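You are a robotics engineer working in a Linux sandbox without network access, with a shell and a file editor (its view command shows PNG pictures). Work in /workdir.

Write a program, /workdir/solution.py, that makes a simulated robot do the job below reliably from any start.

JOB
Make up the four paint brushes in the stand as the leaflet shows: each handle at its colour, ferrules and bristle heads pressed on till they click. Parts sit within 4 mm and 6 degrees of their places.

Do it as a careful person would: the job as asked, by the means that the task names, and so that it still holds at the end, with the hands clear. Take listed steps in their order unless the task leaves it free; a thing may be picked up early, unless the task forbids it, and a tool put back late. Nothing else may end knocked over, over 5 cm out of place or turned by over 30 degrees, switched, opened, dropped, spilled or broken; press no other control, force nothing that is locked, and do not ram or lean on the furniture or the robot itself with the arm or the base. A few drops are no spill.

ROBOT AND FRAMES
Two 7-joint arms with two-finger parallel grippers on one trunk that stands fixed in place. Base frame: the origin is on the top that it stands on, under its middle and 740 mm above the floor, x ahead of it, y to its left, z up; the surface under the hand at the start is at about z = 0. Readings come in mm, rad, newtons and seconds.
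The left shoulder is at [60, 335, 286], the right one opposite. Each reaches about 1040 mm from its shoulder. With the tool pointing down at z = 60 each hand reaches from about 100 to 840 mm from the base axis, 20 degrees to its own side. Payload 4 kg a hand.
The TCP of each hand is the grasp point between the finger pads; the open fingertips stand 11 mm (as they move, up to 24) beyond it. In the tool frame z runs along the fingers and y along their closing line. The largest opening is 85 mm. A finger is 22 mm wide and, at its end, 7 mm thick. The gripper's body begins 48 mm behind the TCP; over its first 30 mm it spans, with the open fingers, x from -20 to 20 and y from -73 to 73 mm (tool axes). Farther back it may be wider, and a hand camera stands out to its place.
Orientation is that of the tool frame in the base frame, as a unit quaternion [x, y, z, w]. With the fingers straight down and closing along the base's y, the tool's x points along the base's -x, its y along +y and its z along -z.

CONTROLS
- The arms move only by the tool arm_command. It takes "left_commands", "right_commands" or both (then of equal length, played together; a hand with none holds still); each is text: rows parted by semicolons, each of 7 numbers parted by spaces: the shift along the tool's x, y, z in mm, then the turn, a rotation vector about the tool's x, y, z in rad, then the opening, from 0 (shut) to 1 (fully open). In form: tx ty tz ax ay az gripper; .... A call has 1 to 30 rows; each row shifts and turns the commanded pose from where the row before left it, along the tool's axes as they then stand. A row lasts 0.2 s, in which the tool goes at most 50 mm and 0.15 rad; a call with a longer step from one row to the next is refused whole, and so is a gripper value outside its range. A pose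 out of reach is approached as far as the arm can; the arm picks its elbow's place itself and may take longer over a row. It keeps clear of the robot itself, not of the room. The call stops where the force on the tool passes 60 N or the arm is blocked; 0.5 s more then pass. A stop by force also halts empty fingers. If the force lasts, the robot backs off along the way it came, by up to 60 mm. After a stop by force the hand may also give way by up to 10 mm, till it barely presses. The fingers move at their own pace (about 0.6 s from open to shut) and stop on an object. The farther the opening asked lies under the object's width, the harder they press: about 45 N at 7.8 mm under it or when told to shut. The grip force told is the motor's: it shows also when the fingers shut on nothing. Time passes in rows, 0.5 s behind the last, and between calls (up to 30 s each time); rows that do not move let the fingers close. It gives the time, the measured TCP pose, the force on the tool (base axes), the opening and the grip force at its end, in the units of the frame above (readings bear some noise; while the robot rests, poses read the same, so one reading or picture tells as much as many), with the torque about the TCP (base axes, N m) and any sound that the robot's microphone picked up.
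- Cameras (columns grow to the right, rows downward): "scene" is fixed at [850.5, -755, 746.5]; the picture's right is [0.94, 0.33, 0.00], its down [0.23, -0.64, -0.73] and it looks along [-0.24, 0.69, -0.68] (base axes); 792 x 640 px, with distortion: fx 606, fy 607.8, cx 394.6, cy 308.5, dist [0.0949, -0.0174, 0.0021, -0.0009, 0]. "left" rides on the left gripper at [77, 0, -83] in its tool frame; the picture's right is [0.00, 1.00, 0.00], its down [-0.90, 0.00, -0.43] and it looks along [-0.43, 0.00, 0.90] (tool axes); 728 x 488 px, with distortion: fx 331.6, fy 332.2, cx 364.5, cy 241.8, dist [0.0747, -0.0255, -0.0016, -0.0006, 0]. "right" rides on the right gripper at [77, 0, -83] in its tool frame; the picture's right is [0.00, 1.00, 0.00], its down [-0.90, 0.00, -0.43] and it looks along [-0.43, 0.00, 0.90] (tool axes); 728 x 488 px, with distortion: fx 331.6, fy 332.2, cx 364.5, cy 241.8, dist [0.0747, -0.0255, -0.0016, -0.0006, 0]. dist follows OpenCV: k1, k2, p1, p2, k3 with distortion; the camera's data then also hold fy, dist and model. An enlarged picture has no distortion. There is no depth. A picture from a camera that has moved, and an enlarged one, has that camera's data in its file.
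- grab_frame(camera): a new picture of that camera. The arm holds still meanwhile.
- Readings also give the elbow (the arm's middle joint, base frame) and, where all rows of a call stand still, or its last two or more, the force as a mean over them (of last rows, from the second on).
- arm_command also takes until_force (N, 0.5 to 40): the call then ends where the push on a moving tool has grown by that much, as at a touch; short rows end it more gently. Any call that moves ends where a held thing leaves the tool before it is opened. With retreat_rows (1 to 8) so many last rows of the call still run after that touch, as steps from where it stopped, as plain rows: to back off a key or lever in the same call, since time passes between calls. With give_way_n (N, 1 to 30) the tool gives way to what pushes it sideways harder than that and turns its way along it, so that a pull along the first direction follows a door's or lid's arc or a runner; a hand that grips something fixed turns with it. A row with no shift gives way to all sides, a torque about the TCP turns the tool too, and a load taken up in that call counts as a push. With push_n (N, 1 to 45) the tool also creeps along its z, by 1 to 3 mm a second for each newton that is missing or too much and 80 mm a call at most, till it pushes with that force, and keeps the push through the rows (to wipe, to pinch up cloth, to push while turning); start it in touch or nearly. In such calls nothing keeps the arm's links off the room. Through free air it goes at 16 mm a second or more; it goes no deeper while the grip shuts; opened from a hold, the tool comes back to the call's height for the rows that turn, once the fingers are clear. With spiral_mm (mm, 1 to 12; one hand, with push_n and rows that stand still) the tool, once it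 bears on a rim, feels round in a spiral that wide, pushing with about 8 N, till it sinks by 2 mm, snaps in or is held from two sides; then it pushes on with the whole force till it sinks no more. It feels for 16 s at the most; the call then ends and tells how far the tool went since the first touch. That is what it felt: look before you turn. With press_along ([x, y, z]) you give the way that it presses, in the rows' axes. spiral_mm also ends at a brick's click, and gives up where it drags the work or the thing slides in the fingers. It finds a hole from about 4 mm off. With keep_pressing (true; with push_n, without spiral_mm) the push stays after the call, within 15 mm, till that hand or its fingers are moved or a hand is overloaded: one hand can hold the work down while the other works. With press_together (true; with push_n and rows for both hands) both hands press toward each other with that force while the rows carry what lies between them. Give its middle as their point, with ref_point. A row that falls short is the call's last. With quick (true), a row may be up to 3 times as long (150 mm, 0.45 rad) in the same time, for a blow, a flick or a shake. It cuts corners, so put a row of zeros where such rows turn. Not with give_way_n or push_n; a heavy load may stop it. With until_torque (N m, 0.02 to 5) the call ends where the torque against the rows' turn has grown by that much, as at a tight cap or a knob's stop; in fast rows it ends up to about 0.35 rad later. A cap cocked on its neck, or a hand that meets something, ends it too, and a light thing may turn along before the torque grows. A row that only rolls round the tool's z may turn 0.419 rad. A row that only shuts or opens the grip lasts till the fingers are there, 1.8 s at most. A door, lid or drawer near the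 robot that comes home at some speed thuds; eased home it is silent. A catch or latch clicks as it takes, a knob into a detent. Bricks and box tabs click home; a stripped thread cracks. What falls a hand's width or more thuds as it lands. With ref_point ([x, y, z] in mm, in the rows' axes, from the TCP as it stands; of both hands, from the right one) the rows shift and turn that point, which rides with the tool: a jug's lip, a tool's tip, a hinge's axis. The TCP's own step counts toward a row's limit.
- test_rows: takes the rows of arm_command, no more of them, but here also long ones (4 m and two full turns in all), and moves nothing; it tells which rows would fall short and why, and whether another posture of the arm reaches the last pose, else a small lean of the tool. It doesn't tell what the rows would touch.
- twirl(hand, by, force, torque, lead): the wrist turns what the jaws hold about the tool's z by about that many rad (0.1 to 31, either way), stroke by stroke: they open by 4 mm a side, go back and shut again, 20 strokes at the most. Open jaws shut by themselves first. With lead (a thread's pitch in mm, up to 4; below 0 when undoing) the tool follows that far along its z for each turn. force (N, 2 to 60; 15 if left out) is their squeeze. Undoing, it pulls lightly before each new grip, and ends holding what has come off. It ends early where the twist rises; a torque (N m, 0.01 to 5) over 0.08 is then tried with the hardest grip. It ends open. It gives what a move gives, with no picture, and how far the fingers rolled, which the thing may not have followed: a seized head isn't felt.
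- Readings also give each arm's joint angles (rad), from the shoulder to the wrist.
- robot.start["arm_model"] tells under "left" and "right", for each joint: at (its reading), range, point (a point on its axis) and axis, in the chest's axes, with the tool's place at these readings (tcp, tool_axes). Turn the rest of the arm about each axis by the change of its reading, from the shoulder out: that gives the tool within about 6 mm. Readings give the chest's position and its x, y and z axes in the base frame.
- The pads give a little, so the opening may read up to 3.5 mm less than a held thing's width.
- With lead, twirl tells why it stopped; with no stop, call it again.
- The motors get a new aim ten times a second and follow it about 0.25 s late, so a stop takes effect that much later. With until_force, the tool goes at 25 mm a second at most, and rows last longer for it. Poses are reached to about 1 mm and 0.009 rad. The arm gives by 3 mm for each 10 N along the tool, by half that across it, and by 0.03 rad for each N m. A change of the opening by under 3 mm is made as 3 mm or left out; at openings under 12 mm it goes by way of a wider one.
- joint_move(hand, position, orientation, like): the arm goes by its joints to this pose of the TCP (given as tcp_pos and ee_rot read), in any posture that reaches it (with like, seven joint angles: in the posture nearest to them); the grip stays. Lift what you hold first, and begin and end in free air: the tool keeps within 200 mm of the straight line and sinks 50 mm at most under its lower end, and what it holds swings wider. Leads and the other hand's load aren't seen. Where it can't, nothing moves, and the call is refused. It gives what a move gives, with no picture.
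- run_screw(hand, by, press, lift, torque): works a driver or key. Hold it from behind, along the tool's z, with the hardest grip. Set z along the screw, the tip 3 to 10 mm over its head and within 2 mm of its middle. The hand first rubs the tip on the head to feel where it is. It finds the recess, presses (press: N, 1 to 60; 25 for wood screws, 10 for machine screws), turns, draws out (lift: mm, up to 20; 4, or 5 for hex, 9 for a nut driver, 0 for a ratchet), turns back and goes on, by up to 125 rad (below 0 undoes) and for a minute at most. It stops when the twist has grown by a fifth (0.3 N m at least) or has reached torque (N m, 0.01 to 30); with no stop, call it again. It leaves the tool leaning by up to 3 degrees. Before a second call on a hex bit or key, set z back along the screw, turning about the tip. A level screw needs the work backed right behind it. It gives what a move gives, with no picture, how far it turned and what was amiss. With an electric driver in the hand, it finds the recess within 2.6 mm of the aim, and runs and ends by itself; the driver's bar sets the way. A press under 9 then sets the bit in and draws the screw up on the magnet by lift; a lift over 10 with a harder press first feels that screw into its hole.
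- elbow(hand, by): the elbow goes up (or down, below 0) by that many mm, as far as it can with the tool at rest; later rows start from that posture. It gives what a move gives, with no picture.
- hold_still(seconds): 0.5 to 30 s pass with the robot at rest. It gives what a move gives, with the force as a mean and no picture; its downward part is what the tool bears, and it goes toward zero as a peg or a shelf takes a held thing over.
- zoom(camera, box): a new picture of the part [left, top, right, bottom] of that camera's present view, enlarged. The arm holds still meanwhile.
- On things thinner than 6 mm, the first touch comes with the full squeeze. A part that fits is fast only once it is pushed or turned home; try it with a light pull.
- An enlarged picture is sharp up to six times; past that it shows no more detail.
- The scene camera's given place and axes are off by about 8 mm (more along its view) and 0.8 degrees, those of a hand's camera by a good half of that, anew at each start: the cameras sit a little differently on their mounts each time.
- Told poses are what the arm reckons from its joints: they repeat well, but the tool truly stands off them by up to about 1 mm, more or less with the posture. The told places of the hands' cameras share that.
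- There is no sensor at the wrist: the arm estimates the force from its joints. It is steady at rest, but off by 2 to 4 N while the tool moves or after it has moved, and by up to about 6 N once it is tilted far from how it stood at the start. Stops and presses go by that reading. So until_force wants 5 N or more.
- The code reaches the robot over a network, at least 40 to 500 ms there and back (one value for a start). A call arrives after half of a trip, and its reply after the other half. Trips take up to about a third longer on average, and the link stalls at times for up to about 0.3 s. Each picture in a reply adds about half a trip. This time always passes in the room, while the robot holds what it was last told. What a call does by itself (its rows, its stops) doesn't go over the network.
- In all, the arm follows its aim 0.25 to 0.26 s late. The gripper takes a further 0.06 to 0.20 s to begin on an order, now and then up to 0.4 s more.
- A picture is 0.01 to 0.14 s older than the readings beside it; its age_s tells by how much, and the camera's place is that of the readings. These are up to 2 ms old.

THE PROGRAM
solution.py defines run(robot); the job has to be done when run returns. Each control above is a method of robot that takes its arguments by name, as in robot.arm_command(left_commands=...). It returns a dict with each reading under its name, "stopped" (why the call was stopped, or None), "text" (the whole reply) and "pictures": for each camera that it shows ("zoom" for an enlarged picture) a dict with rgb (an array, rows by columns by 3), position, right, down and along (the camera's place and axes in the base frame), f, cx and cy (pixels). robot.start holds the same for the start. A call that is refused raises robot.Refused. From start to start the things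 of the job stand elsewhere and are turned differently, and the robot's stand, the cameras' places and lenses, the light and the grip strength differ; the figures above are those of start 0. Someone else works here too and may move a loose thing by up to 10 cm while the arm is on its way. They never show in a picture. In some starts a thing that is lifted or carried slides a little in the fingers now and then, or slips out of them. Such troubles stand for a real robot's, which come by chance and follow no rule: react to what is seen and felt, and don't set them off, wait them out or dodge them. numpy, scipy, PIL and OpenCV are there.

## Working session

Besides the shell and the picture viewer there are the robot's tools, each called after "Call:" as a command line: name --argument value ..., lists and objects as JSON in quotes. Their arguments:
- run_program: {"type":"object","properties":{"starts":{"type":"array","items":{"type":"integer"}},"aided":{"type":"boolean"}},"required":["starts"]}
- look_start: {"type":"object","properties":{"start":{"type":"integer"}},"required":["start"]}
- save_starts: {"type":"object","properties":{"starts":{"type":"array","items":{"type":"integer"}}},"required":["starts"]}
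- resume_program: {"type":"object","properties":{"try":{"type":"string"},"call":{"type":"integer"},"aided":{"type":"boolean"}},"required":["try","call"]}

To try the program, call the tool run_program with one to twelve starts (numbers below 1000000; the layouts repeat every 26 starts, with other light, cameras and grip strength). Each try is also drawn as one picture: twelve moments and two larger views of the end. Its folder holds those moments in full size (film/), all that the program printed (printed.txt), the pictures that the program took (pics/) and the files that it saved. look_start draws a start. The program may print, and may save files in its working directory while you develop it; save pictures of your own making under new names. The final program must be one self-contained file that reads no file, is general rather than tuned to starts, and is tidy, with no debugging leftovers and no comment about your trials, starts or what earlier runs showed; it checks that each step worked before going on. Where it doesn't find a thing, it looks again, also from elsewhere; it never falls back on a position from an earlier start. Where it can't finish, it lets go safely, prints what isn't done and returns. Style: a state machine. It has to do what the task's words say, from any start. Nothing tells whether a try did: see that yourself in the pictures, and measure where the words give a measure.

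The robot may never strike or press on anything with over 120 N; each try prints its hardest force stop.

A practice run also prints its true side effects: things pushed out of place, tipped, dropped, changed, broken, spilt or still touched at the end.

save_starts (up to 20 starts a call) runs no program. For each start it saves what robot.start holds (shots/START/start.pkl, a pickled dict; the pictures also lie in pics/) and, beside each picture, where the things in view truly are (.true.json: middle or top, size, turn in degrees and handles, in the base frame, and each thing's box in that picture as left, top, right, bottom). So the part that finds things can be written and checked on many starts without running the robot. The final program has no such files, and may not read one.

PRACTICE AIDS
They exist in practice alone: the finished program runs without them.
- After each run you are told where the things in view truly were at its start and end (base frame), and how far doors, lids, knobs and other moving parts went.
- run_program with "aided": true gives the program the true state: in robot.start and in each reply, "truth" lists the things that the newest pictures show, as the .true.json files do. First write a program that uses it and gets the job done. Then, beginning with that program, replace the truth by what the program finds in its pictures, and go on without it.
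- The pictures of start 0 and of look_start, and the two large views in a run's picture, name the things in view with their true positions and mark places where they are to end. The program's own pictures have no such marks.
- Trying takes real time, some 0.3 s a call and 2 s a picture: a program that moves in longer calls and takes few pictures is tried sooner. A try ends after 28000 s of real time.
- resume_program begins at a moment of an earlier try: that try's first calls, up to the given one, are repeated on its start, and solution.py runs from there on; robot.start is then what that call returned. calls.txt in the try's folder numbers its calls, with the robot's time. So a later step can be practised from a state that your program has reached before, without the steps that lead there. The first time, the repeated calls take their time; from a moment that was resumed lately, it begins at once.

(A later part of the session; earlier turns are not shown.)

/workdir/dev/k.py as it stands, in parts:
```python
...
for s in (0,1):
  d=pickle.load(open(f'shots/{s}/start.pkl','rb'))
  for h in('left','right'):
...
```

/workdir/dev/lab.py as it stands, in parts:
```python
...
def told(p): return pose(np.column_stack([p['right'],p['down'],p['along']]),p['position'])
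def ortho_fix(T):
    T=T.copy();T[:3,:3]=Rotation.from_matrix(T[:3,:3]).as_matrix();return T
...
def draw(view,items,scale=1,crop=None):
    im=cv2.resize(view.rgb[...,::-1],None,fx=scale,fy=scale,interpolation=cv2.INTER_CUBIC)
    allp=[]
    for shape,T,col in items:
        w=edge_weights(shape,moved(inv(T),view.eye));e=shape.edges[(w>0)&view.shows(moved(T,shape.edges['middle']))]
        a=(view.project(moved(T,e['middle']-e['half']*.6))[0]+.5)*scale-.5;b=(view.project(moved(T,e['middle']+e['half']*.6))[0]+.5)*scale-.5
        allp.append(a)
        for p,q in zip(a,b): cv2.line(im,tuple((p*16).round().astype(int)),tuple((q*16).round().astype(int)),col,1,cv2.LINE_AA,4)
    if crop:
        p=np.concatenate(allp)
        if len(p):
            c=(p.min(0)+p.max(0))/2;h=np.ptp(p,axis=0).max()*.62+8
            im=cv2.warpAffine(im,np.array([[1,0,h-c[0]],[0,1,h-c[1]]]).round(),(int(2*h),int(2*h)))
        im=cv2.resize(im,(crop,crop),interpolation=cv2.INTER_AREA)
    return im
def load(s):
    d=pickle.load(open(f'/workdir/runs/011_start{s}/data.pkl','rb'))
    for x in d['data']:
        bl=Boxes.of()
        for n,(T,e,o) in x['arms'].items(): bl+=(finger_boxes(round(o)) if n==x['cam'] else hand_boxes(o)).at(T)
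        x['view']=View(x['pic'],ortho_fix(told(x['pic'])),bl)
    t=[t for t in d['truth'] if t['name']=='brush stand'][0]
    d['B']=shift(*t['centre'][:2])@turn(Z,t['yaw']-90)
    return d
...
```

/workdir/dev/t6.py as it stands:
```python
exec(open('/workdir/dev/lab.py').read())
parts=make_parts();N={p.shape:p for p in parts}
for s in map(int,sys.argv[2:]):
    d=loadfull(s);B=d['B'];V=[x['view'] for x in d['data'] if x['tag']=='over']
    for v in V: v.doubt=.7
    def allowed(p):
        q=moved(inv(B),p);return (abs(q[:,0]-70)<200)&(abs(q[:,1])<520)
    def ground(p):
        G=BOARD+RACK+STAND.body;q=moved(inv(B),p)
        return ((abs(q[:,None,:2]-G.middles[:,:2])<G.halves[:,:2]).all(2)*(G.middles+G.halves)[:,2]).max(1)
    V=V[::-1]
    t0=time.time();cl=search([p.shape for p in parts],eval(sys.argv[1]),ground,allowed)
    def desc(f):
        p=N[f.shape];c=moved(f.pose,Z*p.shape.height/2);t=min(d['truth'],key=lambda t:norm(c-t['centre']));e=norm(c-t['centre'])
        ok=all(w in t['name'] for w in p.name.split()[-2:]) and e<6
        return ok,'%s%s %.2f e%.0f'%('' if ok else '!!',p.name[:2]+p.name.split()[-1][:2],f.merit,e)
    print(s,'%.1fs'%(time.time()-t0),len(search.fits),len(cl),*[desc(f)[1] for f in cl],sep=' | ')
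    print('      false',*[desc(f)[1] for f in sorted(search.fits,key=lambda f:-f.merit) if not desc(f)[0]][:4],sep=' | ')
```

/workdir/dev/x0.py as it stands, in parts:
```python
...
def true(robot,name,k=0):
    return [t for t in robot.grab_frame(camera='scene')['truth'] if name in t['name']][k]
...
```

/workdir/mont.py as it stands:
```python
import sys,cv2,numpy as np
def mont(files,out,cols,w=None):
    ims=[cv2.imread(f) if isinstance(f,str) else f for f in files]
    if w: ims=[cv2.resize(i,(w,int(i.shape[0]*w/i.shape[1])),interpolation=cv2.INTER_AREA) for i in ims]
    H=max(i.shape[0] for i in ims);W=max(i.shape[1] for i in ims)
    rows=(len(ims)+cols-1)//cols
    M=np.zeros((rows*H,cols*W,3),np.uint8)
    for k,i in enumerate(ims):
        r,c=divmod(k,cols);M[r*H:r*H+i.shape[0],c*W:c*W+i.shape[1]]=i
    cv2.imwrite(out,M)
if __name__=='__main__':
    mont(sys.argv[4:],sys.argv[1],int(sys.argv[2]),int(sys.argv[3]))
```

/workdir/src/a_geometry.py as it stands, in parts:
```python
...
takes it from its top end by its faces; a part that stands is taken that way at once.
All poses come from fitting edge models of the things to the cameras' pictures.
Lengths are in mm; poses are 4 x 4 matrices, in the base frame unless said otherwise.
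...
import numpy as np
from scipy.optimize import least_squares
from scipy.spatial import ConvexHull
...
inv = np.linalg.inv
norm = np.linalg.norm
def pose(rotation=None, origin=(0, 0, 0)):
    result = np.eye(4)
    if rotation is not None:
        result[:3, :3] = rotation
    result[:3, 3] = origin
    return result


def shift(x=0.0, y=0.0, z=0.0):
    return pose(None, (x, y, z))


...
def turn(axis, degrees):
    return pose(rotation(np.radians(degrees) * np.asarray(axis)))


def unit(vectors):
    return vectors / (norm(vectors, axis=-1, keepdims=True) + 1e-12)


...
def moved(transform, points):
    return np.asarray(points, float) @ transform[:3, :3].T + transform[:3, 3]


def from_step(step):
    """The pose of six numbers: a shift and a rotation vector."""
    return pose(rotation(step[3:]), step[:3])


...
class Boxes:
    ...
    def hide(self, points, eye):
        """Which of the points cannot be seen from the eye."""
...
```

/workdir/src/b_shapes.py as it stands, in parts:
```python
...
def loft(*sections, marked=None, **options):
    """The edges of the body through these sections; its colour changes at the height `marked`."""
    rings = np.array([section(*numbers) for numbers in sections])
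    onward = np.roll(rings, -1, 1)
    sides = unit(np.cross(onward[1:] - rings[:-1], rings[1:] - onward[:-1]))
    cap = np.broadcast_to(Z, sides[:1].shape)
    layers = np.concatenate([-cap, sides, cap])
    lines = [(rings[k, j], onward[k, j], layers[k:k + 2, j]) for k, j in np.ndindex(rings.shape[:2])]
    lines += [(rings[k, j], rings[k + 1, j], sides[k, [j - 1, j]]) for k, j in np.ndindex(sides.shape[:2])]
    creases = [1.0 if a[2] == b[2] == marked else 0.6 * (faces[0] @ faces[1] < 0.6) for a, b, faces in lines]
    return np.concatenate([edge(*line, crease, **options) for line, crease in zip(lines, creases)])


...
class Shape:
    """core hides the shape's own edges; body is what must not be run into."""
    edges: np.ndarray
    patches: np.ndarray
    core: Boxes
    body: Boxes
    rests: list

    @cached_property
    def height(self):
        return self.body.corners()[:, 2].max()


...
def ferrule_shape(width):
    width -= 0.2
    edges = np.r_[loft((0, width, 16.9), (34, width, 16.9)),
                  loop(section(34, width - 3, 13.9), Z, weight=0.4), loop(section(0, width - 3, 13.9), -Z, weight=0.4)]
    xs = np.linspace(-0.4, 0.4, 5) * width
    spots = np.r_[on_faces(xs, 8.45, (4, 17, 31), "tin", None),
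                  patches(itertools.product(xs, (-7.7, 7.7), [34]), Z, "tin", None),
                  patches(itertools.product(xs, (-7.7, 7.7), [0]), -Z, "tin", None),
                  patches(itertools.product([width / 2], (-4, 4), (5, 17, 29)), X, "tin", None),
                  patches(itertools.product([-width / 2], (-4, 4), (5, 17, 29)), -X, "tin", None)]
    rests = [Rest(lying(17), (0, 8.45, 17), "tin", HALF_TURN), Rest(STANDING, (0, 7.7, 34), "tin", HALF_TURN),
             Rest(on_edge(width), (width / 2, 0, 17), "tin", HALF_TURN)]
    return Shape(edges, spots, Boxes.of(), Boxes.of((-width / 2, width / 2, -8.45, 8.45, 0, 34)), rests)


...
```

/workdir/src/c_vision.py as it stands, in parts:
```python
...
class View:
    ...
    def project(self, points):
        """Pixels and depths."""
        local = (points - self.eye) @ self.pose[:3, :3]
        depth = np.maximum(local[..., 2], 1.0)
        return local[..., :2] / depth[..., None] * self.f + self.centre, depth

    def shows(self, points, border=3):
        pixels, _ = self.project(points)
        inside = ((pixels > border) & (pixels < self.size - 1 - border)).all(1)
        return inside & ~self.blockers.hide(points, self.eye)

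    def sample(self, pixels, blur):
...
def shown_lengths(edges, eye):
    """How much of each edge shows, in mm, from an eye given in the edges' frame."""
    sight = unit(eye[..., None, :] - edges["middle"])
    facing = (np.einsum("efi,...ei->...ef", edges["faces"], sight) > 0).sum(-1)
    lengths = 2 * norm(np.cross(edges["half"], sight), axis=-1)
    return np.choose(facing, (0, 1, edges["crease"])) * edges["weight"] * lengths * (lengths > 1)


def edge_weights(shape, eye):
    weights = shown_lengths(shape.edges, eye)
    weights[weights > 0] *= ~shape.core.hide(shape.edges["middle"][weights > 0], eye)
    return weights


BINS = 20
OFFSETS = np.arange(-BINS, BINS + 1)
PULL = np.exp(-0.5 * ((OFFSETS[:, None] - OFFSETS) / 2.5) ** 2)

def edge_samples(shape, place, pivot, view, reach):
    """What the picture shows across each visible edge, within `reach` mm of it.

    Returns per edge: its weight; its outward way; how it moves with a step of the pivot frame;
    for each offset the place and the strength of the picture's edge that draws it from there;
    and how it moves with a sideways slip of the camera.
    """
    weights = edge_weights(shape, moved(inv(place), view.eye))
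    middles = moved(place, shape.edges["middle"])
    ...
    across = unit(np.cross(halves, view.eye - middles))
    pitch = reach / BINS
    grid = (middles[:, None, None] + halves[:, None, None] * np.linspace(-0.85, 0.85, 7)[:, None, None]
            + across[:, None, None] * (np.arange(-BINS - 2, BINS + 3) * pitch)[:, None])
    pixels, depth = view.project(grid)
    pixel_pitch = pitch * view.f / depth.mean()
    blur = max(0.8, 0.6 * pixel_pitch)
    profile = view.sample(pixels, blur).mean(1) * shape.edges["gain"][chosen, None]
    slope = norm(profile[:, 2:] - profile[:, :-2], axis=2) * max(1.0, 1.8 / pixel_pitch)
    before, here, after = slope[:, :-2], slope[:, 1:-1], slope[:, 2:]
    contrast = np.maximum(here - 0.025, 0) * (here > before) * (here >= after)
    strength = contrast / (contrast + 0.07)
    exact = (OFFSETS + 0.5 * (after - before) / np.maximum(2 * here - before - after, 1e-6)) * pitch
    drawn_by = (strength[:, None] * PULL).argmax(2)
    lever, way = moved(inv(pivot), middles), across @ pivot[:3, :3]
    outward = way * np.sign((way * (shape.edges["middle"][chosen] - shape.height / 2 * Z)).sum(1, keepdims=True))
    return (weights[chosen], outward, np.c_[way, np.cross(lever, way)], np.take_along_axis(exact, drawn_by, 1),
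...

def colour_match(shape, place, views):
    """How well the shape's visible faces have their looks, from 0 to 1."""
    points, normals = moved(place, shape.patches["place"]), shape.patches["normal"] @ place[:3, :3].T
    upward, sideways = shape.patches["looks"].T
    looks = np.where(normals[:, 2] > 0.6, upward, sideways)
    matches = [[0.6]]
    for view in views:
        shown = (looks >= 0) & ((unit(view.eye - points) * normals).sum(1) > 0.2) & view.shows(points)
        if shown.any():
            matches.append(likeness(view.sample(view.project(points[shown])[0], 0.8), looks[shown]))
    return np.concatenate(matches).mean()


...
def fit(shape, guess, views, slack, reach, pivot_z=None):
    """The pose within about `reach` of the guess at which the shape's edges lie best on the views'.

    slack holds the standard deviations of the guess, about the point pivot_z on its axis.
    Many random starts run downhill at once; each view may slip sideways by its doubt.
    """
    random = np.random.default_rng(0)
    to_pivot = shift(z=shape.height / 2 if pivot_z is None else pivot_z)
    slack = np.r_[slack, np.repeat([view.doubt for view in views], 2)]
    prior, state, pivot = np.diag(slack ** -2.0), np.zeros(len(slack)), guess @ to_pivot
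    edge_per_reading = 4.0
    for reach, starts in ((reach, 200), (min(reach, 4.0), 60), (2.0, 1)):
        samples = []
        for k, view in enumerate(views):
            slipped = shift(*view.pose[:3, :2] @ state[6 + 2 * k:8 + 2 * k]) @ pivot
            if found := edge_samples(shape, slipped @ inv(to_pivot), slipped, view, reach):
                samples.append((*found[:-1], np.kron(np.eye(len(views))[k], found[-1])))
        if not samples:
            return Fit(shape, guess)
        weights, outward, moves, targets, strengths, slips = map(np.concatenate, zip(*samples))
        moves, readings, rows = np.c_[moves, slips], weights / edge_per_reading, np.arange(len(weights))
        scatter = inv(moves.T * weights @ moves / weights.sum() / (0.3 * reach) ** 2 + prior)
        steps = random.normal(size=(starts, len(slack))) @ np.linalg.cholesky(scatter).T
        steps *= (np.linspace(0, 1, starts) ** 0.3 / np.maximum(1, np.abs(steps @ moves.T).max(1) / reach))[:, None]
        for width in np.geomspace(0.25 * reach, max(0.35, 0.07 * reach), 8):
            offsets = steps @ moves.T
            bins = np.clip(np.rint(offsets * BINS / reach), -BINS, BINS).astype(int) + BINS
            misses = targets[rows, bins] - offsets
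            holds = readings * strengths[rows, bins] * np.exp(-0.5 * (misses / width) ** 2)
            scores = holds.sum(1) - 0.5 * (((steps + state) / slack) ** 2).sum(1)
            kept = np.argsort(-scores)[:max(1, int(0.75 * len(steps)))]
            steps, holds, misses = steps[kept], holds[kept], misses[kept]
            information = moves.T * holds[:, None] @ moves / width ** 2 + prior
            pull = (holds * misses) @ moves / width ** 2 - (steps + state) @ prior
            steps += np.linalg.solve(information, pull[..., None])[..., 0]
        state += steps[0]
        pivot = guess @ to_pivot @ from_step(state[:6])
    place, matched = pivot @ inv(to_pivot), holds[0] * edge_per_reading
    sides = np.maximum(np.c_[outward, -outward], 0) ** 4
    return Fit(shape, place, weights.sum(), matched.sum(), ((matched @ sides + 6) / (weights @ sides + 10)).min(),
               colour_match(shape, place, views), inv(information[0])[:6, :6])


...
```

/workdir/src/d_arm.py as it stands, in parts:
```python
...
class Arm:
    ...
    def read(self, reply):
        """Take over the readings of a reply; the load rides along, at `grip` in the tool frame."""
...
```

View /workdir/m1.png

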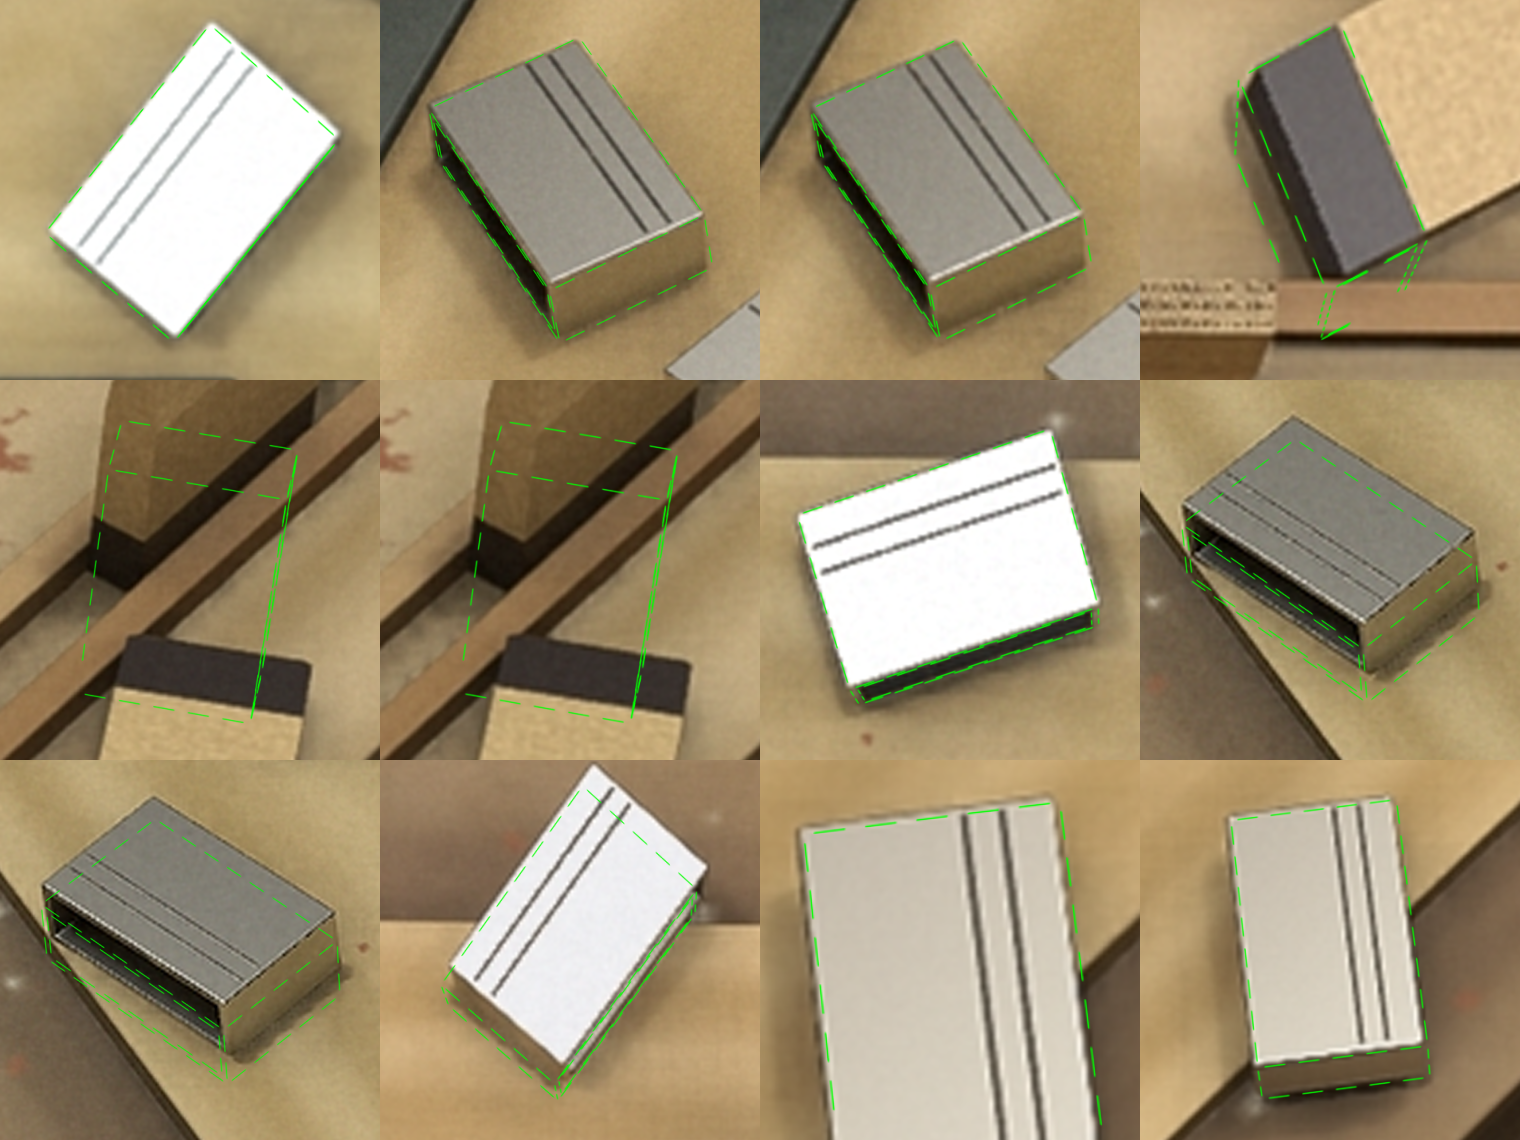

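```bash
cd /workdir && python - <<'EOF'
s=open('/workdir/src/c_vision.py').read()
a=s.index('def edge_samples');b=s.index('def colour_match')
s=s[:a]+'''def visible_edges(shape, place, view):
    """The shape's edges that the view shows, each with the weight that it deserves there."""
    eye = moved(inv(place), view.eye)
    edges = shape.edges.copy()
    edges["weight"] = shown_lengths(edges, eye)
    edges = edges[edges["weight"] > 0]
    edges = edges[view.shows(moved(place, edges["middle"])) & ~shape.core.hide(edges["middle"], eye)]
    sight = unit(eye - edges["middle"])
    if shape.shiny:
        # Upright tin mirrors the board and barely shows; tin that faces up stands out by its hue.
        lit = ((edges["faces"] @ place[2, :3] > 0.6) & (np.einsum("efi,ei->ef", edges["faces"], sight) > 0)).any(1)
        edges["weight"][~lit] *= 0.3
        edges["gain"][lit] = (0.15, 1, 1)
    # Edges that fall together in the picture share their weight.
    across = unit(np.cross(edges["half"], sight))
    apart = edges["middle"][None] - edges["middle"][:, None]
    crowd = (across @ across.T) ** 8 * np.exp(-(np.einsum("ijk,ik->ij", apart, across) / 1.3) ** 2
                                              - (np.einsum("ijk,ik->ij", apart, np.cross(across, sight)) / 4) ** 2)
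    edges["weight"] **= 2
    edges["weight"] /= crowd @ np.sqrt(edges["weight"])
    return edges, across


def edge_samples(shape, place, pivot_z, view, reach):
    """What the picture shows across each visible edge, within `reach` mm of it.

    Returns per edge: its weight; its outward way; how it moves with a step about the pivot;
    for each offset the place and the strength of the picture's edge that draws it from there;
    and how it moves with a sideways slip of the camera.
    """
    edges, across = visible_edges(shape, place, view)
    if not len(edges):
        return None
    pitch = reach / BINS
    grid = (edges["middle"][:, None, None] + edges["half"][:, None, None] * np.linspace(-0.8, 0.8, 5)[:, None, None]
            + across[:, None, None] * (np.arange(-BINS - 2, BINS + 3) * pitch)[:, None])
    pixels, depth = view.project(moved(place, grid))
    pixel_pitch = pitch * view.f / depth.mean()
    blur = max(0.8, 0.6 * pixel_pitch)
    profile = view.sample(pixels, blur).mean(1) * edges["gain"][:, None]
    slope = norm(profile[:, 2:] - profile[:, :-2], axis=2) * max(1.0, 1.8 / pixel_pitch)
    before, here, after = slope[:, :-2], slope[:, 1:-1], slope[:, 2:]
    contrast = np.maximum(here - 0.025, 0) * (here > before) * (here >= after)
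    strength = contrast / (contrast + 0.07)
    exact = (OFFSETS + 0.5 * (after - before) / np.maximum(2 * here - before - after, 1e-6)) * pitch
    drawn_by = (strength[:, None] * PULL).argmax(2)
    outward = across * np.sign((across * (edges["middle"] - shape.height / 2 * Z)).sum(1, keepdims=True))
    return (edges["weight"], outward, np.c_[across, np.cross(edges["middle"] - pivot_z * Z, across)],
            np.take_along_axis(exact, drawn_by, 1), np.take_along_axis(strength, drawn_by, 1),
            across @ place[:3, :3].T @ view.pose[:3, :2])


'''+s[b:]
s=s.replace('''    edges["weight"] **= 2
    edges["weight"] /= crowd @ np.sqrt(edges["weight"])
''','''    edges["weight"] = edges["weight"] ** 2 / (crowd @ edges["weight"])
''')
a=s.index('def edge_weights');b=s.index('BINS = 20')
s=s[:a]+s[b:]
s=s.replace('''            slipped = shift(*view.pose[:3, :2] @ state[6 + 2 * k:8 + 2 * k]) @ pivot
            if found := edge_samples(shape, slipped @ inv(to_pivot), slipped, view, reach):''','''            slip = shift(*view.pose[:3, :2] @ state[6 + 2 * k:8 + 2 * k])
            if found := edge_samples(shape, slip @ place, pivot_z, view, reach):''')
s=s.replace("    to_pivot = shift(z=shape.height / 2 if pivot_z is None else pivot_z)\n","    pivot_z = shape.height / 2 if pivot_z is None else pivot_z\n")
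s=s.replace("prior, state, pivot = np.diag(slack ** -2.0), np.zeros(len(slack)), guess @ to_pivot","prior, state, place = np.diag(slack ** -2.0), np.zeros(len(slack)), guess")
s=s.replace('''        pivot = guess @ to_pivot @ from_step(state[:6])
    place, matched = pivot @ inv(to_pivot), holds[0] * edge_per_reading''','''        place = guess @ shift(z=pivot_z) @ from_step(state[:6]) @ shift(z=-pivot_z)
    matched = holds[0] * edge_per_reading''')
s=s.replace('''    slope = norm(profile[:, 2:]''','''    profile = gaussian_filter1d(profile, max(0.3, 0.45 / pixel_pitch), axis=1, mode="nearest")
    slope = norm(profile[:, 2:]''')
open('/workdir/src/c_vision.py','w').write(s)
s=open('/workdir/src/a_geometry.py').read()
s=s.replace("from scipy.optimize","from scipy.ndimage import gaussian_filter1d\nfrom scipy.optimize")
open('/workdir/src/a_geometry.py','w').write(s)
s=open('/workdir/src/b_shapes.py').read()
s=s.replace("    rests: list\n","    rests: list\n    shiny: bool = False\n").replace("-8.45, 8.45, 0, 34)), rests)","-8.45, 8.45, 0, 34)), rests, shiny=True)")
s=s.replace("0.6 * (faces[0] @ faces[1] < 0.6)","0.8 * (faces[0] @ faces[1] < 0.6)")
open('/workdir/src/b_shapes.py','w').write(s)
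s=open('/workdir/dev/lab.py').read()
s=s.replace("w=edge_weights(shape,moved(inv(T),view.eye));e=shape.edges[(w>0)&view.shows(moved(T,shape.edges['middle']))]","e=visible_edges(shape,T,view)[0]")
open('/workdir/dev/lab.py','w').write(s)
EOF
export OPENBLAS_NUM_THREADS=1; python dev/t6.py V 0 4 6 8 17 25 > o1.txt &  python dev/t6.py 'V[:2]' 0 4 6 8 17 25; wait; cat o1.txt
```

```text
0 | 5.6s | 50 | 13 | sehe 0.80 e1 | reha 0.77 e1 | nafe 0.75 e1 | wihe 0.74 e1 | nahe 0.73 e1 | dofe 0.73 e4 | mefe 0.73 e4 | sehe 0.72 e1 | mehe 0.72 e1 | blha 0.68 e2 | orha 0.67 e1 | yeha 0.67 e1 | !!wife 0.67 e6
      false | !!wife 0.67 e6 | !!wife 0.52 e63 | !!wihe 0.51 e113 | !!wife 0.51 e117
4 | 6.7s | 63 | 13 | dofe 0.78 e2 | sehe 0.76 e1 | reha 0.76 e2 | wife 0.74 e2 | nahe 0.74 e1 | blha 0.73 e2 | sehe 0.71 e1 | mehe 0.71 e1 | wihe 0.71 e1 | yeha 0.70 e1 | mefe 0.67 e6 | !!orha 0.65 e6 | nafe 0.64 e2
      false | !!orha 0.65 e6 | !!mehe 0.65 e7 | !!mehe 0.61 e6 | !!wihe 0.55 e2
6 | 7.7s | 82 | 13 | wife 0.76 e1 | sehe 0.74 e1 | sehe 0.72 e1 | blha 0.71 e1 | yeha 0.70 e0 | dofe 0.70 e2 | reha 0.67 e5 | nahe 0.67 e1 | nafe 0.66 e1 | orha 0.66 e5 | wihe 0.60 e1 | mehe 0.59 e1 | !!mefe 0.58 e9
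      false | !!mehe 0.59 e3 | !!mefe 0.58 e9 | !!nahe 0.57 e18 | !!nafe 0.55 e10
8 | 6.2s | 60 | 13 | mefe 0.76 e1 | reha 0.75 e1 | dofe 0.73 e1 | yeha 0.72 e1 | wife 0.71 e2 | sehe 0.71 e1 | sehe 0.71 e2 | wihe 0.70 e2 | blha 0.69 e1 | mehe 0.67 e1 | nafe 0.66 e4 | orha 0.66 e1 | nahe 0.64 e1
      false | !!sehe 0.65 e13 | !!sehe 0.62 e86 | !!sehe 0.61 e6 | !!nahe 0.61 e12
17 | 5.9s | 59 | 13 | sehe 0.81 e0 | reha 0.77 e1 | sehe 0.77 e1 | dofe 0.76 e2 | wife 0.75 e1 | nafe 0.73 e1 | wihe 0.73 e1 | blha 0.71 e2 | nahe 0.70 e1 | yeha 0.69 e1 | mefe 0.66 e2 | mehe 0.65 e1 | orha 0.63 e6
      false | !!mehe 0.66 e11 | !!nahe 0.62 e12 | !!mefe 0.61 e7 | !!sehe 0.61 e14
25 | 7.2s | 69 | 13 | sehe 0.76 e3 | reha 0.73 e2 | nafe 0.72 e4 | wife 0.71 e1 | yeha 0.71 e1 | mehe 0.70 e1 | wihe 0.69 e2 | blha 0.67 e1 | nahe 0.67 e1 | orha 0.66 e0 | sehe 0.62 e1 | dofe 0.61 e1 | mefe 0.61 e4
      false | !!sehe 0.64 e14 | !!nahe 0.64 e20 | !!sehe 0.63 e6 | !!mehe 0.61 e7
0 | 26.5s | 173 | 13 | sehe 0.81 e1 | reha 0.74 e1 | nafe 0.74 e1 | mefe 0.72 e1 | sehe 0.70 e1 | wife 0.70 e1 | orha 0.68 e1 | wihe 0.68 e1 | yeha 0.68 e1 | mehe 0.67 e1 | dofe 0.65 e2 | blha 0.65 e2 | nahe 0.64 e1
      false | !!mehe 0.60 e4 | !!mehe 0.60 e6 | !!mehe 0.60 e6 | !!nahe 0.60 e7
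4 | 23.1s | 152 | 13 | dofe 0.77 e2 | reha 0.74 e2 | sehe 0.74 e1 | sehe 0.74 e0 | nafe 0.72 e2 | wihe 0.71 e1 | wife 0.70 e2 | mehe 0.70 e1 | nahe 0.68 e1 | blha 0.68 e2 | yeha 0.67 e1 | mefe 0.65 e1 | orha 0.63 e1
      false | !!nahe 0.61 e13 | !!nahe 0.60 e13 | !!nahe 0.60 e13 | !!mehe 0.59 e6
6 | 25.3s | 161 | 13 | wife 0.76 e1 | nafe 0.76 e1 | sehe 0.74 e1 | sehe 0.73 e1 | mehe 0.70 e1 | nahe 0.70 e1 | mefe 0.69 e2 | orha 0.69 e1 | wihe 0.69 e1 | dofe 0.68 e1 | reha 0.66 e3 | yeha 0.64 e1 | blha 0.64 e0
      false | !!nahe 0.63 e13 | !!nahe 0.63 e13 | !!nahe 0.63 e13 | !!mehe 0.60 e6
8 | 14.2s | 93 | 13 | sehe 0.79 e2 | wihe 0.76 e1 | mefe 0.75 e1 | sehe 0.73 e1 | mehe 0.73 e1 | reha 0.73 e1 | nahe 0.73 e1 | wife 0.73 e1 | yeha 0.72 e0 | nafe 0.71 e1 | dofe 0.67 e1 | orha 0.64 e1 | blha 0.61 e1
      false | !!nafe 0.52 e11 | !!nahe 0.51 e5 | !!nafe 0.51 e8 | !!nafe 0.51 e8
17 | 18.6s | 120 | 13 | sehe 0.78 e1 | sehe 0.74 e0 | nafe 0.74 e1 | reha 0.74 e1 | wihe 0.73 e1 | wife 0.73 e1 | mehe 0.73 e1 | nahe 0.72 e1 | blha 0.69 e2 | dofe 0.69 e2 | mefe 0.69 e1 | orha 0.68 e2 | yeha 0.68 e1
      false | !!sehe 0.54 e13 | !!wife 0.54 e8 | !!wife 0.54 e9 | !!mefe 0.53 e6
25 | 31.8s | 205 | 13 | wife 0.72 e1 | reha 0.72 e1 | sehe 0.72 e1 | nafe 0.69 e1 | yeha 0.69 e1 | sehe 0.68 e1 | dofe 0.65 e0 | orha 0.65 e1 | wihe 0.64 e2 | mehe 0.63 e2 | mefe 0.58 e0 | blha 0.58 e1 | nahe 0.56 e1
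      false | !!sehe 0.58 e6 | !!sehe 0.58 e6 | !!sehe 0.58 e14 | !!sehe 0.58 e6
```

```bash
cd /workdir && python - <<'EOF'
s=open('/workdir/src/c_vision.py').read()
s=s.replace('''    edge_per_reading = 4.0
''','''    edge_per_reading = 4.0
    grain = np.median([norm(view.eye - guess[:3, 3]) / view.f for view in views] or [1.0])
    sharpest = np.hypot(0.35, 0.9 * grain)
''').replace("np.geomspace(0.25 * reach, max(0.35, 0.07 * reach), 8)","np.geomspace(*np.maximum(sharpest, (0.25 * reach, 0.07 * reach)), 8)")
open('/workdir/src/c_vision.py','w').write(s)
EOF
sed -i 's/\[:4\],sep/[:2],sep/' dev/t6.py
export OPENBLAS_NUM_THREADS=1; python dev/t6.py V 0 4 6 8 17 25 > o1.txt &  python dev/t6.py 'V[:2]' 0 4 6 8 17 25; wait; cat o1.txt
```

```text
0 | 4.7s | 33 | 13 | sehe 0.84 e1 | reha 0.80 e1 | sehe 0.79 e1 | nahe 0.79 e1 | nafe 0.79 e1 | dofe 0.78 e1 | mefe 0.78 e1 | wihe 0.77 e1 | blha 0.77 e2 | yeha 0.76 e1 | wife 0.76 e1 | mehe 0.75 e1 | orha 0.75 e2
      false | !!wihe 0.51 e113 | !!mehe 0.49 e21
4 | 4.7s | 32 | 13 | sehe 0.82 e1 | dofe 0.81 e2 | reha 0.80 e2 | nahe 0.79 e1 | sehe 0.79 e1 | blha 0.78 e2 | wife 0.77 e2 | yeha 0.76 e1 | wihe 0.76 e1 | mehe 0.75 e1 | orha 0.75 e2 | nafe 0.74 e2 | mefe 0.72 e1
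      false | !!mehe 0.56 e82 | !!sehe 0.54 e98
6 | 5.5s | 46 | 13 | sehe 0.81 e1 | sehe 0.78 e1 | reha 0.77 e1 | blha 0.77 e1 | wife 0.76 e1 | nafe 0.76 e1 | yeha 0.76 e0 | dofe 0.75 e1 | orha 0.75 e1 | nahe 0.75 e1 | wihe 0.72 e1 | mefe 0.71 e4 | mehe 0.69 e2
      false | !!mefe 0.58 e23 | !!mehe 0.58 e10
8 | 4.5s | 33 | 13 | sehe 0.82 e1 | sehe 0.82 e1 | dofe 0.80 e1 | reha 0.80 e1 | mefe 0.79 e1 | nafe 0.77 e1 | wife 0.77 e1 | blha 0.77 e1 | yeha 0.77 e1 | nahe 0.75 e1 | orha 0.75 e1 | wihe 0.74 e2 | mehe 0.73 e1
      false | !!sehe 0.67 e86 | !!nahe 0.59 e5
17 | 4.5s | 37 | 12 | sehe 0.84 e1 | reha 0.80 e1 | wife 0.79 e1 | dofe 0.79 e2 | blha 0.77 e2 | yeha 0.76 e1 | nahe 0.76 e1 | nafe 0.75 e1 | orha 0.74 e2 | !!sehe 0.72 e16 | !!mefe 0.72 e10 | mehe 0.71 e1
      false | !!sehe 0.72 e16 | !!mefe 0.72 e10
25 | 4.9s | 32 | 13 | sehe 0.80 e1 | reha 0.80 e2 | nahe 0.78 e1 | sehe 0.77 e0 | blha 0.77 e1 | yeha 0.77 e1 | mehe 0.76 e1 | wife 0.76 e1 | wihe 0.76 e2 | nafe 0.76 e1 | orha 0.75 e0 | dofe 0.73 e1 | mefe 0.72 e0
      false | !!wihe 0.56 e23 | !!nahe 0.53 e45
0 | 6.2s | 33 | 13 | sehe 0.86 e1 | reha 0.82 e1 | nafe 0.80 e1 | mefe 0.80 e1 | sehe 0.78 e1 | yeha 0.78 e1 | wife 0.77 e1 | dofe 0.76 e1 | orha 0.76 e2 | nahe 0.74 e1 | wihe 0.73 e1 | mehe 0.71 e1 | blha 0.71 e2
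      false | !!sehe 0.53 e16 | !!mehe 0.52 e112
4 | 5.6s | 32 | 13 | sehe 0.83 e1 | reha 0.81 e2 | dofe 0.80 e2 | sehe 0.80 e1 | nafe 0.79 e2 | yeha 0.78 e1 | wihe 0.78 e1 | nahe 0.77 e1 | mehe 0.76 e1 | mefe 0.76 e1 | blha 0.75 e2 | wife 0.74 e2 | orha 0.74 e1
      false | !!sehe 0.45 e98 | !!nahe 0.45 e87
6 | 6.5s | 34 | 13 | nafe 0.80 e1 | sehe 0.80 e1 | sehe 0.79 e1 | reha 0.79 e1 | nahe 0.78 e1 | wife 0.78 e1 | dofe 0.77 e1 | yeha 0.77 e1 | wihe 0.76 e1 | orha 0.76 e1 | mehe 0.76 e1 | mefe 0.74 e1 | blha 0.73 e0
      false | !!mehe 0.67 e6 | !!sehe 0.53 e11
8 | 5.6s | 33 | 13 | sehe 0.84 e2 | sehe 0.82 e1 | wihe 0.81 e1 | mefe 0.80 e2 | nafe 0.79 e1 | nahe 0.79 e1 | mehe 0.79 e1 | reha 0.78 e1 | yeha 0.78 e0 | wife 0.78 e1 | blha 0.77 e1 | orha 0.76 e1 | dofe 0.73 e1
      false | !!nahe 0.55 e7 | !!sehe 0.48 e87
17 | 6.2s | 34 | 13 | sehe 0.86 e0 | sehe 0.85 e1 | reha 0.81 e1 | wihe 0.81 e1 | mehe 0.80 e1 | nahe 0.79 e1 | yeha 0.79 e1 | nafe 0.78 e1 | dofe 0.77 e2 | wife 0.77 e1 | mefe 0.77 e1 | blha 0.76 e2 | orha 0.76 e2
      false | !!sehe 0.61 e13 | !!wihe 0.54 e96
25 | 12.8s | 79 | 13 | sehe 0.82 e1 | reha 0.80 e1 | yeha 0.79 e1 | wife 0.78 e1 | nafe 0.77 e1 | sehe 0.76 e1 | orha 0.75 e0 | wihe 0.74 e2 | mehe 0.72 e1 | dofe 0.72 e0 | nahe 0.69 e1 | mefe 0.66 e0 | blha 0.65 e1
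      false | !!mefe 0.57 e78 | !!mefe 0.53 e13
```

```bash
cd /workdir && cat > dev/t9.py <<'EOF'
exec(open('/workdir/dev/lab.py').read())
ims=[];seen={}
for s in range(26):
    st0=pickle.load(open(f'shots/{s}/start.pkl','rb'));p=st0['pictures']['scene']
    t=[t for t in json.load(open(f'shots/{s}/pics/000_scene.true.json'))['things'] if t['name']=='brush stand'][0]
    B=shift(*t['centre'][:2])@turn(Z,t['yaw']-90);C=inv(B)@ortho_fix(told(p))
    k=(t['yaw'],C[1,3]>0)
    if k in seen: continue
    seen[k]=s;print(s,k,C[:3,3])
    u,v=np.meshgrid(np.arange(-1000,500,4),np.arange(-1200,1200,4),indexing='ij')
    q=moved(inv(C),np.stack([u,v,0*u],-1));uv=q[...,:2]/np.maximum(q[...,2:],1);r2=np.minimum((uv**2).sum(-1,keepdims=True),1.5);d=p['dist']
    uv=uv*(1+d[0]*r2+d[1]*r2*r2)*p['f']+[p['cx'],p['cy']]
    im=cv2.remap(np.clip(p['rgb'][...,::-1]*1.5,0,255).astype(np.uint8),uv.astype(np.float32),None,cv2.INTER_LINEAR)
    for a in range(-1000,1001,200):
        cv2.putText(im,str(a),((a+1200)//4,10),0,.35,(0,255,0));cv2.putText(im,str(a),(0,(a+1000)//4),0,.35,(0,255,0))
        for b in range(-1000,500,200): cv2.circle(im,((a+1200)//4,(b+1000)//4),1,(0,255,0))
    ims.append(im)
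mont(ims,'m1.png',2)
EOF
python dev/t9.py
```

```text
0 (90.0, np.False_) [ 367.5 -740.   746.5]
1 (90.0, np.True_) [509.6 622.8 637.9]
2 (135.0, np.False_) [ 380.92 -496.32  930.5 ]
4 (45.0, np.False_) [ 572.47 -558.33  782.6 ]
8 (45.0, np.True_) [481.33 545.96 862.7 ]
```

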